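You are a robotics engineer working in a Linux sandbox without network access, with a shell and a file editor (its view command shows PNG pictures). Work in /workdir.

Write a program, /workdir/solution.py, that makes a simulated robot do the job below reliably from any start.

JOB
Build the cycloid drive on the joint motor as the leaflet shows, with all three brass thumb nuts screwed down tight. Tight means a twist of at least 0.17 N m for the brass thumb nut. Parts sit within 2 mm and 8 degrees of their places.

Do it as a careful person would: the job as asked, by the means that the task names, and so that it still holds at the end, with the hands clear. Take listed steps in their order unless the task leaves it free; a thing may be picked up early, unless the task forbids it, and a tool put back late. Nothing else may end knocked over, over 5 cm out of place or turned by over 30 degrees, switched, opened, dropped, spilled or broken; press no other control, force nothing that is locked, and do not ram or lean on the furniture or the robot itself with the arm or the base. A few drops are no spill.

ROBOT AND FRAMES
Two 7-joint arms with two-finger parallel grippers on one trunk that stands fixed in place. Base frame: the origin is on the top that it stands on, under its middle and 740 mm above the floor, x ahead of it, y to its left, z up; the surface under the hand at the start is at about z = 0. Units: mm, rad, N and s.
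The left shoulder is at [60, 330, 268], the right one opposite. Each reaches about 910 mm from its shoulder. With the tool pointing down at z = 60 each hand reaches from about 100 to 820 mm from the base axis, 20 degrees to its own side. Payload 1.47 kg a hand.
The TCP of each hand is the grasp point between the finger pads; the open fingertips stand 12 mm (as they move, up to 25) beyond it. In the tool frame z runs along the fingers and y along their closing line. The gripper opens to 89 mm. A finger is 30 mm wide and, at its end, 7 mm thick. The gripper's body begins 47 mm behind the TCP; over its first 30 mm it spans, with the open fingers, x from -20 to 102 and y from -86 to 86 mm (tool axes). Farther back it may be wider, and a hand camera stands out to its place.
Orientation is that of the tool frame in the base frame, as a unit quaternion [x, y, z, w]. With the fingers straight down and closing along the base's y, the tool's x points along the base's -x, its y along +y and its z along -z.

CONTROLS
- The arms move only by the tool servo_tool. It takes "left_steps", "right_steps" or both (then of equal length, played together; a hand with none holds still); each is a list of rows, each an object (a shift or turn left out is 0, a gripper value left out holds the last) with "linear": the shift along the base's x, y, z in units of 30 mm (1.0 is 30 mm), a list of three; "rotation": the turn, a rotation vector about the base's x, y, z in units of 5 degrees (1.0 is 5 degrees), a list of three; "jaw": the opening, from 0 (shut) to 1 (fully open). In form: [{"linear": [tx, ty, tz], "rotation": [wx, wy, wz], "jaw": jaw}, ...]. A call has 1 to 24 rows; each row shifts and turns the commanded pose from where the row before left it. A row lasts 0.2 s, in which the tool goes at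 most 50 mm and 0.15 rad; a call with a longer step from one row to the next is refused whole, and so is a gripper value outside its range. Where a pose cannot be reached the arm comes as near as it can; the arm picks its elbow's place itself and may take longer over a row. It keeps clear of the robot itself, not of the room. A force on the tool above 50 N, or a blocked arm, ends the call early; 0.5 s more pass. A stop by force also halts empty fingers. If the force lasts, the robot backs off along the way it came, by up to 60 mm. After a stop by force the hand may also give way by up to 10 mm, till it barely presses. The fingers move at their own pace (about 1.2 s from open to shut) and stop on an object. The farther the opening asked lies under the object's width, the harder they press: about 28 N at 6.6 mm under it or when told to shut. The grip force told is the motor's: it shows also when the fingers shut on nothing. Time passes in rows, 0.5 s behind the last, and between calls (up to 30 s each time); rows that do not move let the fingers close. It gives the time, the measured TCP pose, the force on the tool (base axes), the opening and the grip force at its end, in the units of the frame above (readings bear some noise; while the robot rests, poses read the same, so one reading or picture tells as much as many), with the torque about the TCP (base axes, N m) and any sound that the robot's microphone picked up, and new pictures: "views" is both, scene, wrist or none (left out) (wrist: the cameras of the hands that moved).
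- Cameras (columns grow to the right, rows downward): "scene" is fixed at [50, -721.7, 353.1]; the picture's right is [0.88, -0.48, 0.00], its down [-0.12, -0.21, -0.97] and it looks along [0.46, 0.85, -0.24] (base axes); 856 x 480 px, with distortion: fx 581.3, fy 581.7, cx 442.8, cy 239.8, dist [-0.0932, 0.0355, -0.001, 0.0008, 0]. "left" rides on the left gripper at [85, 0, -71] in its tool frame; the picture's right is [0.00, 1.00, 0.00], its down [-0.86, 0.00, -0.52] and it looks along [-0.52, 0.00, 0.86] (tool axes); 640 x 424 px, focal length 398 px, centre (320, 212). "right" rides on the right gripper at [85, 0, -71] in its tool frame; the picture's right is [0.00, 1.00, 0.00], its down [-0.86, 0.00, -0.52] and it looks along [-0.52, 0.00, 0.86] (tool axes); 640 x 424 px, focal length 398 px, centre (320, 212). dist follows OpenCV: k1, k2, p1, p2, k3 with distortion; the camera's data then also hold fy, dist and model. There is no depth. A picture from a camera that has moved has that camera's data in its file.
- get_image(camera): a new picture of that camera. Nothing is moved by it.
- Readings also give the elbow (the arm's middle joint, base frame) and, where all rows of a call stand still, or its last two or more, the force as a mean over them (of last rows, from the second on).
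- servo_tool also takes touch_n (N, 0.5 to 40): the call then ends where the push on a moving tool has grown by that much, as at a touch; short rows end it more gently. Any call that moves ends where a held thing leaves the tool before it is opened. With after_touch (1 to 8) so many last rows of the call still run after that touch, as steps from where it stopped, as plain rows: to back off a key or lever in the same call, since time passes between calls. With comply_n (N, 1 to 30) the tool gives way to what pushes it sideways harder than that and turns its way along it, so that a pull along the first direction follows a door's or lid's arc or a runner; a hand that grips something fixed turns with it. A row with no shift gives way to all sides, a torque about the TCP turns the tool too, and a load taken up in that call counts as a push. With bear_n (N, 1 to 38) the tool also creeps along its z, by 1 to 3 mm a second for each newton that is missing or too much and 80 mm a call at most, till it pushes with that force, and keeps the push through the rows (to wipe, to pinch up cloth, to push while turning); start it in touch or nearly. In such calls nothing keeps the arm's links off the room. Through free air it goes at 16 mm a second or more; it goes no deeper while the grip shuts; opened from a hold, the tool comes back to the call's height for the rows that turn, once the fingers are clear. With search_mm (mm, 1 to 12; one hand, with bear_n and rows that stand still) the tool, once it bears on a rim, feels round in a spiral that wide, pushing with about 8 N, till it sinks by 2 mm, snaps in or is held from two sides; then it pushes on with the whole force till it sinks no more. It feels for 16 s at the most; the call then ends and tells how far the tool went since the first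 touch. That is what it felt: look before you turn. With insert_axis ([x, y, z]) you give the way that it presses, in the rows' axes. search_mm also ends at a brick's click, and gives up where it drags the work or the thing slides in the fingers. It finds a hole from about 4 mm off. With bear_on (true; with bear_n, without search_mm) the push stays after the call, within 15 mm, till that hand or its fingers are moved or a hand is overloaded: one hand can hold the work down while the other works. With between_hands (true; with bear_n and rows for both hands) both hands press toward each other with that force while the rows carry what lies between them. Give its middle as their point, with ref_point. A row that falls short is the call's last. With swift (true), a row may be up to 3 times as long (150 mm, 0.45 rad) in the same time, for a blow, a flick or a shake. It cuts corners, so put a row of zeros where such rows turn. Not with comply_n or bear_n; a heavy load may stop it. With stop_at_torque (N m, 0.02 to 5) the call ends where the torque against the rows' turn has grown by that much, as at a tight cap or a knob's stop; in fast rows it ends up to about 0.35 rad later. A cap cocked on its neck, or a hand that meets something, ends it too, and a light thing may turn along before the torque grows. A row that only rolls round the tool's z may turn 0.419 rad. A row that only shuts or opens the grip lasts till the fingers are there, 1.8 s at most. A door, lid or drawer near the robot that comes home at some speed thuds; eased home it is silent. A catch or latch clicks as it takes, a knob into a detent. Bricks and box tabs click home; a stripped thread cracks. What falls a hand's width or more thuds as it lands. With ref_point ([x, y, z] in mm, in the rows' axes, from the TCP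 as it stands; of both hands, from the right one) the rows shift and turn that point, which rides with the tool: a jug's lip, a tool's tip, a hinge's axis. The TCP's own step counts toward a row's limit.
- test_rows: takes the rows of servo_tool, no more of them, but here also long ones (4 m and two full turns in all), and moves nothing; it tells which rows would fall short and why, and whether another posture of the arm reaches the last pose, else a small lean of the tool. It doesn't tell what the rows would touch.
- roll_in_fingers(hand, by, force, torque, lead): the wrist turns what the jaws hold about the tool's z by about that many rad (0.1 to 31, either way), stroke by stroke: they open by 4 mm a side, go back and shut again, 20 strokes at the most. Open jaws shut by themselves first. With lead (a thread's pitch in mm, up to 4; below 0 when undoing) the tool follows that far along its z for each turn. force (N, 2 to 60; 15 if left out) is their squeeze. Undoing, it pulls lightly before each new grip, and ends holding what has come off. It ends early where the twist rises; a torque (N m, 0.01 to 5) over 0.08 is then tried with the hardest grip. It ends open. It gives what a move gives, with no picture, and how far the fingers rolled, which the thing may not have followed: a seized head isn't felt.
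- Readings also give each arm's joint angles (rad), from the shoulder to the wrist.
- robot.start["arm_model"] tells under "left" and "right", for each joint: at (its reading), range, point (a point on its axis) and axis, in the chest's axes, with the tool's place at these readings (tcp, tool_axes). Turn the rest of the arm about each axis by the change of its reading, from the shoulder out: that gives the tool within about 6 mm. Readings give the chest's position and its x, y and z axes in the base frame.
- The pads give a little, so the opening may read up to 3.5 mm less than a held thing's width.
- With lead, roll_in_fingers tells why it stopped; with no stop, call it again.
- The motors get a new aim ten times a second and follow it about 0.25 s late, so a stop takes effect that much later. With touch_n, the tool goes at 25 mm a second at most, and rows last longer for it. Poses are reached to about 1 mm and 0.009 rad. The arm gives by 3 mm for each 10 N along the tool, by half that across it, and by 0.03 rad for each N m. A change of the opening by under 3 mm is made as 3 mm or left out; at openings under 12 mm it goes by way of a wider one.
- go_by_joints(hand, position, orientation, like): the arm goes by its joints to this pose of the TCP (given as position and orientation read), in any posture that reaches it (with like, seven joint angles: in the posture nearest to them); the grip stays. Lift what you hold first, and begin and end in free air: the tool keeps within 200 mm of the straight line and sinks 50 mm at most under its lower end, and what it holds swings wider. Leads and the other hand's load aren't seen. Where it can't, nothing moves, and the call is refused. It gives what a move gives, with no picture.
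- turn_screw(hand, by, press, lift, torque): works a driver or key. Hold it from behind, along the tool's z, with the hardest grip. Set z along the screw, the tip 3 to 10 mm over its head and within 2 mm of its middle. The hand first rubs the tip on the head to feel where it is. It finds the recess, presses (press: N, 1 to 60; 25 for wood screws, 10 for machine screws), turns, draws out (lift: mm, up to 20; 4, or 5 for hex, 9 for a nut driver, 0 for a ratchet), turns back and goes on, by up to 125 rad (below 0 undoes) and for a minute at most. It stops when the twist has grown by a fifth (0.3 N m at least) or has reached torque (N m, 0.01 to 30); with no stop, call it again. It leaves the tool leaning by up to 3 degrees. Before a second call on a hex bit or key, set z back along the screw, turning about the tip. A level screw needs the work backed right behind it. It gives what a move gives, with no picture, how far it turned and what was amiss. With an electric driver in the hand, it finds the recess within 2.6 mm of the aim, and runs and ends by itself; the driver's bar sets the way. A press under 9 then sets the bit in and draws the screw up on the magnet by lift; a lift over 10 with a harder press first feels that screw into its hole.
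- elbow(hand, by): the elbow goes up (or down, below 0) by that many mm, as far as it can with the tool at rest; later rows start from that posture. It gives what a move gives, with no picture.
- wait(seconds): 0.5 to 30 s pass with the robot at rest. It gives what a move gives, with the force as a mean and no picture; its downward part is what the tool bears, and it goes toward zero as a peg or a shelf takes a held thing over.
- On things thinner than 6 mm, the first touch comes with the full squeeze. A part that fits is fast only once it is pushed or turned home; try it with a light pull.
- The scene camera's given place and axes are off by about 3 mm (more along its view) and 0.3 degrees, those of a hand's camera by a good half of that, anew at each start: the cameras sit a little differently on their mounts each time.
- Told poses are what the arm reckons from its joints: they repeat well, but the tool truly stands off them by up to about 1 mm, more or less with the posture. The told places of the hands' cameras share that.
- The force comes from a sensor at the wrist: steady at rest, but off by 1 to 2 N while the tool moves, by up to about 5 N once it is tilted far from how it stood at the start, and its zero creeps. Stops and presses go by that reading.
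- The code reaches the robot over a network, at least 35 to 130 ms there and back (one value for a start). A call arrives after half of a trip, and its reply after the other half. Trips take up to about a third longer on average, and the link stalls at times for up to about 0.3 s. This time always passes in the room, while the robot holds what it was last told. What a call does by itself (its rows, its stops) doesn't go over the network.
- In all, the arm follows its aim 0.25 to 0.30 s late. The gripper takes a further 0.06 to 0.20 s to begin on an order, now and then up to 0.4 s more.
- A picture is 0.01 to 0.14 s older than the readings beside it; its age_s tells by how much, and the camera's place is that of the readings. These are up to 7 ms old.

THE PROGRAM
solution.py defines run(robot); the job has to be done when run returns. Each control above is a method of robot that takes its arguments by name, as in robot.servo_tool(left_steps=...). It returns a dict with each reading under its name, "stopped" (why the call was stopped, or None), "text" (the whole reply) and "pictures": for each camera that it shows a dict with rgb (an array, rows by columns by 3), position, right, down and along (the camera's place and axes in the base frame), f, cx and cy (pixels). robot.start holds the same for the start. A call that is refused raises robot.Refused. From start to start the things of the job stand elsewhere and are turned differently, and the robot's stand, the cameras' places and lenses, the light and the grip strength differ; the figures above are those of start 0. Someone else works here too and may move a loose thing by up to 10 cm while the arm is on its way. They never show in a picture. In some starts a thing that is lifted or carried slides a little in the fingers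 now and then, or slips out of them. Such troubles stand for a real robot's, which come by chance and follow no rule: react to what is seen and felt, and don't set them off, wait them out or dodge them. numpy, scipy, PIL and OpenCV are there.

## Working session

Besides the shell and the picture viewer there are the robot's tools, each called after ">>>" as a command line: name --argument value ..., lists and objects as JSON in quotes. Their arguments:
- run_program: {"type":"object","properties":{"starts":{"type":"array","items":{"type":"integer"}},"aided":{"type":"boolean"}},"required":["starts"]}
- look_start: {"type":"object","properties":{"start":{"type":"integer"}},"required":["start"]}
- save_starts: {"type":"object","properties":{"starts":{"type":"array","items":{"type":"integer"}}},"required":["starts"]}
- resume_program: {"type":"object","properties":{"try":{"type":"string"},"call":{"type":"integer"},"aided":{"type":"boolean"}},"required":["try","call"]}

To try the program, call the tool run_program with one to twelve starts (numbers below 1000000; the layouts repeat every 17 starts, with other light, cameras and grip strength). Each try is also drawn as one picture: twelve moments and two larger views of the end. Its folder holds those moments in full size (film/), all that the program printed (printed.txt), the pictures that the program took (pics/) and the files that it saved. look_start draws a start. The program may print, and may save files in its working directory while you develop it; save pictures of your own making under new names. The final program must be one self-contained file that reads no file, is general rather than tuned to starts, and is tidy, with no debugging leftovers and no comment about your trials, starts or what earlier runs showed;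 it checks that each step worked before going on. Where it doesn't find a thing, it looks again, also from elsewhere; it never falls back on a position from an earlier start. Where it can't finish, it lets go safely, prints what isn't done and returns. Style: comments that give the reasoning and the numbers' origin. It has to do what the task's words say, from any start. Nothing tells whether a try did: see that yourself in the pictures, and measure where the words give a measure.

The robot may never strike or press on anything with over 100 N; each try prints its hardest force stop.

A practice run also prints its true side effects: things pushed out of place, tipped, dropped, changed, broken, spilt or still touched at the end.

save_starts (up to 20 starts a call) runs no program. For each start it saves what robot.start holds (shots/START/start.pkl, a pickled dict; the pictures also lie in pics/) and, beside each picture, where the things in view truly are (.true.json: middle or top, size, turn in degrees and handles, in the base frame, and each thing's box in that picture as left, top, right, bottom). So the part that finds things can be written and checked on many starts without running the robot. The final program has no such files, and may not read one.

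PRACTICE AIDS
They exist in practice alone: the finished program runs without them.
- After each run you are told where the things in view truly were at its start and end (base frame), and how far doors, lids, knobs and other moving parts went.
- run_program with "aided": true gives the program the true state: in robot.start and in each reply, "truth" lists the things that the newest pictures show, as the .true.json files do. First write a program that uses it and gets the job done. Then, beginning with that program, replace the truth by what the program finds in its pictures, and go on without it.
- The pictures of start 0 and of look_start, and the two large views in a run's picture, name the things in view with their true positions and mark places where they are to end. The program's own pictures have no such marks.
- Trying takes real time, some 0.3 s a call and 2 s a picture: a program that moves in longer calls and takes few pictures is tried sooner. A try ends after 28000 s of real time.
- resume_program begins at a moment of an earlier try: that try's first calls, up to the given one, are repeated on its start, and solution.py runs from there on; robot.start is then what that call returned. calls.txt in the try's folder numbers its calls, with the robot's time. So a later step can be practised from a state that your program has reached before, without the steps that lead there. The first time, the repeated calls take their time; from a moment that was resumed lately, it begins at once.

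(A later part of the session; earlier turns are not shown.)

```bash
cd /workdir; ls; ls runs; cat runs/013_start1/log.txt | head -200; wc dev/p*.py
```

```text
dev
layouts.txt
pics
runs
shots
solution.py
start0
002_start0
003_start0
004_start0
005_start0
006_start0
007_start0
008_start0
008_start4
009_start4
010_start4
011_start1
012_start1
013_start1
[26 35] sort_out 16/16 co(461,-181) di(351,-124) nu(313,416) nu(203,91) nu(274,147) ro(469,46) ro(490,-7) ro(523,54) ro(379,277) ro(445,131) ro(275,273) ro(320,224) ro(192,220) hu(332,-234) la(136,-180) sm(138,56)
[35 55] calibrate left motor [333.46  30.04] -0.0029 mount [ 0.02 -0.7  -0.53 -0.27 -0.27 -0.16] cam -81.5 leaflet [566.     6.     0.     0.03]
[44 73] calibrate right motor [335.89  30.34] 0.0016 mount [ 1.19  0.38  3.3  -1.54  1.48  0.57] cam -94.2 leaflet [566.     6.     0.     0.03]
[44 73] sort_out 16/16 co(461,-182) di(349,-126) nu(313,416) nu(204,93) nu(274,147) ro(469,45) ro(490,-8) ro(523,52) ro(380,277) ro(446,131) ro(276,273) ro(321,224) ro(193,220) hu(330,-236) la(134,-182) sm(138,54)
[46 81] approach roller [469.14  44.61   0.    -0.71] right [469.14  44.61  27.6    0.74   0.  ] q [0.447, 0.332, 0.337, 1.752, -0.12, 1.08, 0.086]
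[47 81] locate roller from [469.14  44.61   0.    -0.71] d [ 2.04  1.09 -0.    0.  ] share 0.87
[49 82] locate roller from [471.18  45.7   -0.    -0.71] d [ 0.41 -0.46 -0.    0.  ] share 0.89
[53 88] grip [  0.37  -0.   -27.22  -1.45] w 13.4 at [470.8  45.6  27.2]
[54 88] locate roller from [  0.37  -0.   -27.22  -1.45] d [ 0.05 -0.71 -0.03  0.  ] share 0.74
[58 91] locate roller from [  0.42  -0.71 -27.25  -1.45] d [ 0.38 -0.19 -0.1   0.  ] share 0.78
[60 95]    servo_tool right {'touch_n': 4} [375.3, 30.6, 87.6] [0.2, -0.5, -0.2] 13.4 stopped in row 5 (right hand): the force on the tool changed by as much as was asked; the  []
[61 104]    servo_tool right {'bear_n': 12, 'search_mm': 3} [375.4, 29.8, 72.3] [-0.4, -0.3, 0.6] 13.4 stopped in row 4 (right hand): it sank and bears again, or is held from two sides; the com ['the right tool went since the first touch: [0.2, -0.8, -1.1]']
[61 104] insert roller True yaw 0.14 proud -1.0 off [-0.07 -0.71] w 13.4
[64 107] locate roller from [375.89  30.4   46.     0.  ] d [ 0.02 -0.37 -0.16  0.  ] share 0.76
[67 115] approach roller [445.61 131.39   0.    -0.64] left [445.61 131.39  27.6   -0.48   0.  ] q [0.74, -0.075, -0.257, 2.241, -0.028, 0.974, 0.024]
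[68 115] locate roller from [445.61 131.39   0.    -0.64] d [ 0.05  0.09 -0.    0.  ] share 0.87
[70 116] locate roller from [445.67 131.48  -0.    -0.64] d [ 0.81  0.21 -0.    0.  ] share 0.89
[72 120] grip [  0.47   0.   -27.76  -0.16] w 13.4 at [445.2 130.7  27.6]
[73 120] locate roller from [  0.47   0.   -27.76  -0.16] d [ 0.19 -0.92 -0.04  0.  ] share 0.74
[77 123] locate roller from [  0.67  -0.92 -27.8   -0.16] d [-0.12  0.14 -0.06  0.  ] share 0.52
[81 130]    servo_tool left {'touch_n': 4} [362.1, 59.4, 73.4] [0.8, -0.3, 0.6] 13.4 stopped in row 9 (left hand): the force on the tool changed by as much as was asked; the c []
[81 130] insert roller True yaw -0.76 proud -0.4 off [ 0.11 -0.02] w 13.4
[84 132] locate roller from [361.83  58.24  46.    -0.  ] d [ 0.06 -0.87 -0.01  0.  ] share 0.83
[86 134] approach roller [490.3  -8.2   0.   -0.7] left [490.3   -8.2   27.6   -0.67   0.  ] q [0.808, 0.295, -0.159, 1.787, 0.052, 1.065, -0.038]
[87 134] locate roller from [490.3  -8.2   0.   -0.7] d [-0.5  -0.14 -0.    0.  ] share 0.83
[89 136] locate roller from [489.8   -8.35  -0.    -0.7 ] d [ 0.9   0.58 -0.    0.  ] share 0.89
[92 141] grip [  0.16   0.   -27.67  -0.04] w 14.1 at [490.3  -7.8  27.6]
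[93 141] locate roller from [  0.16   0.   -27.67  -0.04] d [-0.05 -1.07 -0.03  0.  ] share 0.77
[97 144] locate roller from [  0.11  -1.07 -27.7   -0.04] d [-0.43  0.5  -0.11  0.  ] share 0.75
[99 149]    servo_tool left {'touch_n': 4} [334.5, 70.4, 73.5] [0.8, -0.1, 0.6] 14.1 stopped in row 9 (left hand): the force on the tool changed by as much as was asked; the c []
[99 149] insert roller True yaw -0.75 proud -0.2 off [ 0.29 -0.44] w 14.1
[102 152] locate roller from [333.58  70.04  46.    -0.  ] d [-0.81 -0.02 -1.51  0.  ] share 0.85
[104 156] approach roller [522.56  52.23   0.    -0.62] left [522.56  52.23  27.6   -2.37   0.  ] q [0.688, 0.272, -0.166, 1.82, 0.056, 1.059, -1.874]
[105 156] locate roller from [522.56  52.23   0.    -0.62] d [-1.18 -0.17 -0.    0.  ] share 0.80
[107 157] locate roller from [521.38  52.06  -0.    -0.62] d [-0.26  0.21 -0.    0.  ] share 0.89
[109 161] grip [ -0.04   0.   -28.06   1.75] w 13.4 at [520.9  52.7  28. ]
[110 161] locate roller from [ -0.04   0.   -28.06   1.75] d [-0.13  0.74 -0.01  0.  ] share 0.76
[114 165] locate roller from [ -0.17   0.74 -28.06   1.75] d [-0.85 -1.28 -0.16  0.  ] share 0.78
[117 171]    servo_tool left {'touch_n': 4} [307.2, 57.5, 73.8] [0.0, -1.3, 0.5] 13.4 stopped in row 9 (left hand): the force on the tool changed by as much as was asked; the c []
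[117 171] insert roller True yaw -1.23 proud -0.3 off [ 2.5  -0.52] w 13.4
[120 174] locate roller from [305.26  58.41  46.    -0.  ] d [ 0.15 -0.05 -1.16  0.  ] share 0.83
[122 176] approach roller [320.9  224.1    0.    -0.93] left [320.9  224.1   27.6   -0.39   0.  ] q [0.555, -0.646, -0.157, 2.721, -0.113, 1.059, 0.099]
[123 176] locate roller from [320.9  224.1    0.    -0.93] d [ 0.29 -1.2  -0.    0.  ] share 0.87
[125 178] locate roller from [321.19 222.91  -0.    -0.93] d [ 0.1   0.61 -0.    0.  ] share 0.89
[128 183] grip [ -0.48  -0.   -26.77  -0.54] w 13.4 at [321.7 223.4  26.8]
[129 183] locate roller from [ -0.48  -0.   -26.77  -0.54] d [ 0.73 -0.89 -0.01  0.  ] share 0.74
[133 187] locate roller from [  0.25  -0.89 -26.78  -0.54] d [ 0.33  0.11 -0.12  0.  ] share 0.74
[135 191]    servo_tool left {'touch_n': 4} [294.2, 31.2, 80.6] [3.4, -2.0, -0.4] 13.4 stopped in row 8 (left hand): the force on the tool changed by as much as was asked; the c []
[136 198]    servo_tool left {'bear_n': 12, 'search_mm': 3} [294.8, 31.3, 72.5] [0.1, -0.3, 0.9] 13.4 stopped in row 4 (left hand): it sank and bears again, or is held from two sides; the comm ['the left tool went since the first touch: [0.6, 0.0, -0.2]']
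[136 198] insert roller True yaw -0.77 proud -0.3 off [0.6  0.33] w 13.4
[139 201] locate roller from [293.46  30.16  46.    -0.  ] d [ 0.22  0.1  -1.12  0.  ] share 0.87
[143 211] approach roller [192.74 220.01   0.    -0.05] right [192.74 220.01  27.6    1.33   0.  ] q [0.899, 0.391, 0.506, 1.702, -0.201, 1.1, 0.129]
[144 211] locate roller from [192.74 220.01   0.    -0.05] d [ 3.29  1.18 -0.    0.  ] share 0.83
[146 213] locate roller from [196.03 221.19  -0.    -0.05] d [ 0.58  0.16 -0.    0.  ] share 0.89
[151 219] grip [ -0.28  -0.   -28.12  -1.38] w 14.1 at [195.9 221.6  28. ]
[152 219] locate roller from [ -0.28  -0.   -28.12  -1.38] d [ 0.92 -0.69 -0.02  0.  ] share 0.74
[156 223] locate roller from [  0.64  -0.69 -28.14  -1.38] d [-0.99  0.47 -0.12  0.  ] share 0.80
[159 228]    servo_tool right {'touch_n': 4} [307.8, 2.0, 88.5] [-0.6, -0.7, -0.5] 14.1 stopped in row 5 (right hand): the force on the tool changed by as much as was asked; the  []
[160 238]    servo_tool right {'bear_n': 12, 'search_mm': 3} [307.7, 1.5, 72.5] [0.5, 0.0, 0.1] 14.1 stopped in row 4 (right hand): it sank and bears again, or is held from two sides; the com ['the right tool went since the first touch: [0.2, -0.7, -1.0]']
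[160 238] insert roller True yaw 1.38 proud -1.6 off [0.58 0.93] w 14.1
[163 240] locate roller from [307.65   2.01  46.     0.  ] d [ 0.27  0.03 -0.89  0.  ] share 0.87
[165 243] approach roller [275.61 272.85   0.    -0.6 ] right [275.61 272.85  27.6    1.23   0.  ] q [0.92, 0.681, 0.466, 1.26, -0.302, 1.272, 0.159]
[166 243] locate roller from [275.61 272.85   0.    -0.6 ] d [ 2.95  0.14 -0.    0.  ] share 0.87
[168 245] locate roller from [278.56 272.99  -0.    -0.59] d [ 0.39  0.3  -0.    0.  ] share 0.89
[172 250] grip [ -1.06  -0.   -27.57  -1.82] w 13.4 at [279.1 274.2  27.4]
[173 250] locate roller from [ -1.06  -0.   -27.57  -1.82] d [-0.39 -0.39  0.01  0.  ] share 0.77
[177 254] locate roller from [ -1.45  -0.39 -27.56  -1.82] d [ 0.25  0.21 -0.15  0.  ] share 0.78
[182 262]    servo_tool right {'touch_n': 4} [336.8, -8.3, 73.5] [0.1, 0.1, 0.5] 13.4 stopped in row 9 (right hand): the force on the tool changed by as much as was asked; the  []
[182 262] insert roller True yaw 0.91 proud -0.1 off [ 0.26 -0.02] w 13.4
[185 264] locate roller from [335.95  -9.66  46.     0.  ] d [ 0.38 -0.2  -0.97  0.  ] share 0.89
[188 271] approach roller [379.59 277.45   0.    -0.99] left [379.59 277.45  27.6   -0.16   0.  ] q [0.431, -0.475, -0.251, 2.601, -0.138, 1.004, 0.119]
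[189 271] locate roller from [379.59 277.45   0.    -0.99] d [ 0.12 -1.06 -0.    0.  ] share 0.85
[191 272] locate roller from [379.71 276.39  -0.    -0.99] d [-0.17  0.5  -0.    0.  ] share 0.89
[196 278] grip [ -0.01  -0.   -27.78  -0.82] w 14.1 at [379.7 276.7  27.8]
[197 278] locate roller from [ -0.01  -0.   -27.78  -0.82] d [-0.34 -0.45 -0.08  0.  ] share 0.79
[201 283] locate roller from [ -0.35  -0.45 -27.86  -0.82] d [ 0.65 -0.79 -0.07  0.  ] share 0.65
[203 288]    servo_tool left {'touch_n': 4} [363.4, 2.2, 73.9] [0.3, -0.3, 0.6] 14.1 stopped in row 9 (left hand): the force on the tool changed by as much as was asked; the c []
[203 288] insert roller True yaw -0.88 proud 0.0 off [1.34 0.49] w 14.1
[206 290] locate roller from [361.66   1.67  46.    -0.  ] d [ 0.28  0.1  -1.26  0.  ] share 0.83
[208 293] approach small bearing [138.  54.   0.   0.] left [138.   54.   28.1  -1.3   0. ] q [1.082, -0.625, 0.197, 2.705, 0.138, 1.054, -0.115]
[209 293] locate small bearing from [138.  54.   0.   0.] d [ 1.13  0.68 -0.    0.  ] share 0.80
[211 295] locate small bearing from [139.13  54.68  -0.     0.  ] d [ 0.28 -0.47 -0.    0.  ] share 0.79
[215 300] grip [  0.31   0.   -28.22   1.3 ] w 22.1 at [139.   54.7  28. ]
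[216 300] locate small bearing from [  0.31   0.   -28.22   1.3 ] d [-0.29 -0.59  0.01 -0.  ] share 0.89
[220 304] locate small bearing from [  0.02  -0.59 -28.21   1.3 ] d [ 0.71  0.68  0.04 -0.  ] share 0.91
[222 309]    servo_tool left {'touch_n': 4} [334.0, 27.2, 73.9] [1.0, -0.7, 0.5] 22.1 stopped in row 8 (left hand): the force on the tool changed by as much as was asked; the c []
[222 309] insert small bearing True yaw -2.09 proud -0.3 off [0.24 0.42] w 22.1
[225 312] locate small bearing from [333.23  27.05  46.    -0.  ] d [-0.19 -0.79 -0.21  0.  ] share 0.80
[228 321] approach disc [ 348.99 -125.72    0.      0.82] right [ 348.99 -125.72   35.1     0.62    0.  ] q [0.342, -0.365, 0.258, 2.492, 0.11, 1.009, -0.099]
[229 321] locate disc from [ 348.99 -125.72    0.      0.82] d [-0.01  0.58 -0.    0.21] share 0.81
[231 322] locate disc from [ 348.97 -125.14   -0.      1.03] d [ 0.09  0.14 -0.    0.  ] share 0.94
[235 328] grip [  0.08  -0.   -35.86   0.42] w 29.1 at [ 348.7 -125.1   35.5]
[236 328] locate disc from [  0.08  -0.   -35.86   0.42] d [ 0.01 -0.63  0.01  0.  ] share 0.86
[240 332] locate disc from [  0.1   -0.63 -35.85   0.42] d [-0.44  0.17 -0.22  0.  ] share 0.79
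[243 337]    servo_tool right {'touch_n': 4} [335.3, 27.8, 81.4] [0.4, 0.2, 0.6] 29.1 stopped in row 8 (right hand): the force on the tool changed by as much as was asked; the  []
[243 337] insert disc True yaw 1.17 proud -0.4 off [0.21 0.35] w 29.1
[246 340] locate disc from [335.67  27.35  46.    -0.21] d [-0.01  0.02 -1.31  0.  ] share 0.76
[248 343] approach hub [ 330. -236.    0.    0.] right [ 330.   -236.     55.1     0.34    0.  ] q [0.183, -0.648, 0.131, 2.641, 0.091, 1.15, -0.08]
[249 343] locate hub from [ 330. -236.    0.    0.] d [ 2.4   0.53  0.   -0.05] share 0.72
[251 345] locate hub from [ 332.4  -235.47    0.     -0.05] d [ 0.02 -0.19 -0.   -0.01] share 0.65
[256 351] grip [ -0.32   0.   -54.74  -0.4 ] w 24.0 at [ 332.9 -235.5   54.6]
[257 351] locate hub from [ -0.32   0.   -54.74  -0.4 ] d [-0.38 -0.87 -0.18 -0.01] share 0.42
[261 355] locate hub from [ -0.7   -0.87 -54.92  -0.42] d [-0.16  0.23 -0.48 -0.05] share 0.52
[263 360]    servo_tool right {'touch_n': 4} [336.0, 31.9, 108.7] [-0.1, 0.1, 0.1] 24.0 stopped in row 8 (right hand): the force on the tool changed by as much as was asked; the  []
[264 367]    servo_tool right {'bear_n': 12, 'search_mm': 3} [336.0, 31.0, 108.8] [0.0, 0.2, 0.6] 24.0 stopped in row 4 (right hand): it sank and bears again, or is held from two sides; the com ['the right tool went since the first touch: [0.0, -1.0, 0.0]']
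[266 369] locate hub from [ -0.86  -0.64 -55.4   -0.46] d [-0.69  0.26 -0.13  0.07] share 0.44
[268 373]    servo_tool right {'touch_n': 4} [336.6, 32.0, 109.2] [-0.2, -0.6, 0.5] 24.0 stopped in row 7 (right hand): the force on the tool changed by as much as was asked; the  []
[271 392] locate hub from [ -1.55  -0.38 -55.52  -0.4 ] d [ 0.71 -0.3  -0.2  -0.05] share 0.59
[273 397]    servo_tool right {'touch_n': 4} [336.1, 31.5, 109.2] [0.0, -0.1, -0.1] 24.0 stopped in row 7 (right hand): the force on the tool changed by as much as was asked; the  []
[275 416] insert hub False yaw 1.10 proud 53.6 off [-2.22 -7.8 ] w 24.0
[278 421]    servo_tool right {'touch_n': 4} [327.5, -103.5, 58.2] [0.2, 0.2, 0.3] 24.0 stopped in row 4 (right hand): the force on the tool changed by as much as was asked; the  []
[280 423] set_aside [ 327.69 -104.52    0.      0.5 ]
[282 425] approach hub [ 327.69 -104.52    0.      0.5 ] right [ 327.69 -104.52   55.1     0.7     0.  ] q [0.342, -0.415, 0.328, 2.461, 0.143, 1.082, -0.126]
[283 425] locate hub from [ 327.69 -104.52    0.      0.5 ] d [ 1.26  2.4   0.   -0.17] share 0.74
[285 426] locate hub from [ 328.95 -102.12    0.      0.33] d [ 0.58  0.14 -0.    0.01] share 0.52
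[287 430] grip [  0.27  -0.   -55.71  -0.36] w 23.7 at [ 328.9 -102.1   55.5]
[288 430] locate hub from [  0.27  -0.   -55.71  -0.36] d [-1.44 -0.71 -0.05  0.09] share 0.44
[292 434] locate hub from [ -1.17  -0.71 -55.76  -0.27] d [ 1.01  0.03 -0.44 -0.08] share 0.57
[296 440]    servo_tool right {'touch_n': 4} [335.8, 31.2, 109.7] [0.0, -0.4, 0.4] 23.7 stopped in row 7 (right hand): the force on the tool changed by as much as was asked; the  []
[297 448]    servo_tool right {'bear_n': 12, 'search_mm': 3} [336.0, 30.0, 109.4] [-0.2, -0.3, 1.2] 23.7 stopped in row 4 (right hand): it sank and bears again, or is held from two sides; the com ['the right tool went since the first touch: [0.1, -1.1, -0.1]']
[299 450] locate hub from [ -0.17  -0.68 -56.2   -0.35] d [-0.29  0.04 -0.02  0.01] share 0.54
[303 454] home_in [-0.67  0.54 -1.12]
[304 456]    servo_tool right {'touch_n': 4} [335.9, 31.0, 109.8] [0.7, -0.8, 0.4] 23.7 stopped in row 7 (right hand): the force on the tool changed by as much as was asked; the  []
[305 464]    servo_tool right {'bear_n': 12, 'search_mm': 3} [335.9, 30.1, 109.4] [0.3, 0.5, 0.3] 23.7 stopped in row 4 (right hand): it sank and bears again, or is held from two sides; the com ['the right tool went since the first touch: [0.1, -1.0, -0.3]']
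[307 466] locate hub from [ -0.46  -0.64 -56.22  -0.34] d [ 0.03  0.18 -0.03 -0.01] share 0.56
[310 471]    servo_tool right {'touch_n': 4} [336.1, 31.1, 109.5] [-0.4, -0.2, 0.2] 23.7 stopped in row 7 (right hand): the force on the tool changed by as much as was asked; the  []
[311 480]    servo_tool right {'bear_n': 12, 'search_mm': 3} [335.7, 29.8, 109.3] [-0.4, -0.1, 1.2] 23.7 stopped in row 4 (right hand): it sank and bears again, or is held from two sides; the com ['the right tool went since the first touch: [-0.4, -1.0, -0.2]']
[312 481] insert hub False yaw 0.96 proud 58.2 off [ 0.05 -0.55] w 23.7
[315 486]    servo_tool right {'touch_n': 4} [203.1, 17.8, 55.4] [0.1, 0.0, 0.2] 23.7 stopped in row 6 (right hand): the force on the tool changed by as much as was asked; the  []
[317 489] set_aside [202.85  16.73   0.     1.01]
[319 490] approach hub [202.85  16.73   0.     1.01] right [202.85  16.73  55.1    1.18   0.  ] q [0.564, -0.368, 0.569, 2.389, 0.22, 1.073, -0.183]
[320 490] locate hub from [202.85  16.73   0.     1.01] d [ 0.28  1.74 -0.   -0.28] share 0.60
[322 492] locate hub from [203.12  18.46  -0.     0.73] d [ 0.6  -0.13 -0.   -0.  ] share 0.59
[325 496] grip [ -0.13  -0.   -54.45  -0.45] w 23.7 at [203.   18.5  54.4]
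[326 496] locate hub from [ -0.13  -0.   -54.45  -0.45] d [ 0.1  -0.46 -0.21 -0.1 ] share 0.58
[330 500] locate hub from [ -0.03  -0.46 -54.66  -0.55] d [-0.04  0.08 -0.39 -0.  ] share 0.55
[335 507]    servo_tool right {'touch_n': 4} [336.2, 31.0, 108.5] [0.0, -0.4, 0.1] 23.7 stopped in row 7 (right hand): the force on the tool changed by as much as was asked; the  []
[336 514]    servo_tool right {'bear_n': 12, 'search_mm': 3} [336.5, 30.3, 107.4] [-0.3, -0.1, 0.7] 23.7 stopped in row 4 (right hand): it sank and bears again, or is held from two sides; the com ['the right tool went since the first touch: [0.0, -0.8, -1.1]']
[338 516] locate hub from [ -0.07  -0.38 -55.04  -0.55] d [-1.87  0.4   0.11 -0.12] share 0.45
[340 521]    servo_tool right {'touch_n': 4} [336.2, 31.6, 106.2] [-0.2, 0.0, -0.6] 23.7 stopped in row 8 (right hand): the force on the tool changed by as much as was asked; the  []
[341 536]    servo_tool right {'bear_n': 12, 'search_mm': 3} [335.9, 31.3, 100.2] [0.0, -0.9, 1.1] 23.7 stopped in row 4 (right hand): it sank and bears again, or is held from two sides; the com ['the right tool went since the first touch: [-0.5, -0.2, -1.6]']
[341 536] insert hub True yaw 1.23 proud -2.5 off [0.28 1.41] w 23.7
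[344 538] locate hub from [335.89  30.34  48.    -0.21] d [-0.05  0.62  0.2  -0.01] share 0.69
[346 542]   test left hand would fall short: row 12, 13, 14, 15 (row 12: the arm would meet the other arm; short by 49.0 mm and
[347 542]   test left hand would fall short: row 12, 13, 14, 15 (row 12: the arm would meet the other arm; short by 49.0 mm and
[348 542]   test left hand would fall short: row 12, 13, 14, 15 (row 12: the arm would meet the other arm; short by 43.0 mm and
[349 542]   test left hand would fall short: row 12, 13, 14, 15 (row 12: the arm would meet the other arm; short by 16.0 mm and
[350 542]   test left hand would fall short: row 11, 12, 13, 14, 15 (row 11: the arm would meet the other arm; short by 20.0 mm
[351 542]   test left hand would fall short: row 13, 14, 15, 16 (row 13: the arm would meet the other arm; short by 57.0 mm and
[352 542]   test left hand would fall short: row 12, 13, 14, 15 (row 12: the arm would meet the other arm; short by 69.0 mm and
[353 542]   test left hand would fall short: row 13, 14, 15 (row 13: the arm would meet the other arm; short by 72.0 mm and 0.0
[354 542]   test left hand would fall short: row 12, 13, 14, 15 (row 12: the arm would meet the other arm; short by 7.0 mm and 
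[355 542]   test left hand would fall short: row 13, 14, 15 (row 13: the arm would meet the other arm; short by 73.0 mm and 0.0
[356 542]   test left hand would fall short: row 12, 13, 14, 15 (row 12: the arm would meet the other arm; short by 16.0 mm and
[357 542]   test left hand would fall short: row 13, 14, 15 (row 13: the arm would meet the other arm; short by 70.0 mm and 0.0
[358 542]   test left hand would fall short: row 12, 13, 14, 15, 16 (row 12: the arm would meet the other arm; short by 43.0 mm
[359 542]   test left hand would fall short: row 13, 14, 15 (row 13: the arm would meet the other arm; short by 73.0 mm and 0.0
[360 542]   test left hand would fall short: row 13, 14, 15, 16 (row 13: the arm would meet the other arm; short by 49.0 mm and
[361 542]   test left hand would fall short: row 13, 14, 15 (row 13: the arm would meet the other arm; short by 60.0 mm and 0.0
[362 542]   test left hand would fall short: row 12, 13, 14, 15 (row 12: the arm would meet the other arm; short by 36.0 mm and
[364 550] approach large bearing [ 134. -182.    0.    0.] left [ 133.83 -180.82   30.65   -1.43    0.5 ] q [1.082, -0.279, 0.403, 2.7, 0.351, 0.213, -0.258]
[365 550] locate large bearing from [ 134. -182.    0.    0.] d [ 0.94  0.29 -0.    0.  ] share 0.79
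[367 552] locate large bearing from [ 134.94 -181.71   -0.      0.  ] d [ 0.64 -0.46  0.   -0.  ] share 0.67
[370 556] grip [-13.05  -0.   -28.24   1.43] w 36.8 at [ 135.4 -180.    30.9]
[374 562]    servo_tool left {'touch_n': 4} [186.3, -125.3, 31.0] [0.6, -0.2, 0.2] 36.8 stopped in row 6 (left hand): the force on the tool changed by as much as was asked; the c []
[376 564] set_aside [ 187.06 -127.69    0.      0.13]
[378 567] approach large bearing [ 187.06 -127.69    0.      0.13] left [ 187.06 -127.69   26.45   -1.3     0.  ] q [1.651, 0.061, -0.351, 2.098, 0.016, 0.983, 0.002]
[379 567] locate large bearing from [ 187.06 -127.69    0.      0.13] d [-2.48 -0.06 -0.    0.  ] share 0.80
[381 568] locate large bearing from [ 184.58 -127.75   -0.      0.13] d [ 0.46  0.39 -0.    0.  ] share 0.84
[385 574] grip [ -0.35  -0.   -26.72   1.43] w 36.8 at [ 185.1 -127.8   26.7]
[386 574] locate large bearing from [ -0.35  -0.   -26.72   1.43] d [ 0.49 -0.66 -0.09  0.  ] share 0.95
[390 577] locate large bearing from [  0.14  -0.66 -26.81   1.43] d [-0.4  -0.17  0.13 -0.  ] share 0.92
[394 583]    servo_tool left {'touch_n': 4} [334.5, 30.3, 100.3] [1.1, -0.3, -0.6] 36.8 stopped in row 12 (left hand): the force on the tool changed by as much as was asked; the  []
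[395 590]    servo_tool left {'bear_n': 12, 'search_mm': 3} [335.7, 30.5, 95.0] [-0.3, -0.8, 0.7] 36.8 stopped in row 4 (left hand): it sank and bears again, or is held from two sides; the comm ['the left tool went since the first touch: [1.3, 0.5, -0.5]']
[395 590] insert large bearing True yaw -0.91 proud -0.8 off [ 1.49 -0.2 ] w 36.8
[398 592] locate large bearing from [333.46  30.04  69.    -0.  ] d [ 0.98 -0.14 -0.12 -0.  ] share 0.56
[401 599] approach cover [ 460.59 -181.62    0.     -0.07] right [ 460.59 -181.62   31.48    0.35    0.  ] q [0.086, -0.105, 0.265, 2.262, 0.033, 0.976, -0.023]
[402 599] locate cover from [ 460.59 -181.62    0.     -0.07] d [-1.31 -2.3   0.    0.01] share 0.79
[404 601] locate cover from [ 459.27 -183.92    0.     -0.07] d [-0.03  0.02  0.   -0.01] share 0.55
[407 606] grip [  0.4    0.   -31.8   -0.43] w 48.6 at [ 458.8 -184.2   31.9]
[408 606] locate cover from [  0.4    0.   -31.8   -0.43] d [ 0.49 -0.31  0.08 -0.  ] share 0.59
[412 610] locate cover from [  0.88  -0.31 -31.72  -0.43] d [ 0.19 -0.28  0.42  0.01] share 0.42
[415 615]    servo_tool right {'touch_n': 4} [334.9, 30.1, 102.6] [0.5, -0.1, 0.6] 48.6 stopped in row 9 (right hand): the force on the tool changed by as much as was asked; the  []
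[415 615] insert cover True yaw 0.43 proud -0.1 off [ 0.01 -0.15] w 48.6
[418 617] locate cover from [335.89  30.34  71.     0.  ] d [ 0.28 -0.43  0.04 -0.01] share 0.54
[420 620] approach nut [274.31 147.23   0.     1.04] right [274.31 147.23  28.1    1.41   0.  ] q [0.525, 0.262, 0.679, 1.899, -0.188, 1.037, -0.129]
[421 620] locate nut from [274.31 147.23   0.     1.04] d [ 4.02  2.65 -0.    0.  ] share 0.89
[423 621] locate nut from [278.33 149.89  -0.     1.04] d [-0.18 -0.05 -0.    0.  ] share 0.91
[428 627] grip [ -0.11   0.   -27.73  -0.37] w 23.7 at [278.3 149.9  27.7]
[429 627] locate nut from [ -0.11   0.   -27.73  -0.37] d [-0.16 -0.24 -0.06  0.  ] share 0.85
[433 631] locate nut from [ -0.27  -0.24 -27.79  -0.37] d [-0.05  0.12 -0.26  0.  ] share 0.85
[435 634]    servo_tool right {'touch_n': 4} [399.0, 30.8, 114.8] [-0.2, -1.4, -0.1] 23.0 stopped in row 5 (right hand): the force on the tool changed by as much as was asked; the  []
[436 643]    servo_tool right {'bear_n': 12, 'search_mm': 3} [398.7, 29.8, 108.4] [-0.1, -0.4, 0.5] 23.0 stopped in row 4 (right hand): it sank and bears again, or is held from two sides; the com ['the right tool went since the first touch: [-0.5, -0.9, -2.3]']
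[436 643] insert nut True yaw 0.90 proud -1.7 off [ 0.2  -0.21] w 23.0
[437 706]    roll_in_fingers right {'by': 25, 'force': 15, 'torque': 0.25, 'lead': 1} [398.4, 29.7, 106.1] [-0.1, 0.1, -0.1] 35.2  ['fingers rolled: 18.5']
[438 767]    roll_in_fingers right {'by': 25, 'force': 15, 'torque': 0.25, 'lead': 1} [398.2, 29.7, 103.5] [0.0, 0.3, 0.1] 35.2  ['fingers rolled: 15.708']
[439 839]    roll_in_fingers right {'by': 25, 'force': 15, 'torque': 0.25, 'lead': 1} [398.6, 30.0, 103.5] [0.3, 0.0, 0.0] 35.2  ['fingers rolled: 9.372']
[440 851]    roll_in_fingers right {'by': 25, 'force': 15, 'torque': 0.25, 'lead': 1} [398.7, 30.1, 103.2] [0.2, 0.7, 0.0] 35.2 the twist at the wrist rose to the torque asked for ['fingers rolled: 0.017']
[442 852] locate nut from [398.89  30.44  77.     0.  ] d [ 0.17 -0.3  -0.3   0.  ] share 0.89
[444 855] approach nut [203.66  92.82   0.    -0.45] right [203.66  92.82  28.1    1.24   0.  ] q [0.66, -0.042, 0.581, 2.201, 0.023, 0.974, -0.021]
   91   535  3525 dev/p1_base.py
   57   326  2805 dev/p2_view.py
  251  1922 12958 dev/p3_shapes.py
  157  1074  8205 dev/p4_survey.py
   99   567  5082 dev/p5_arm.py
  382  2266 18946 dev/p6_job.py
 1037  6690 51521 total
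```

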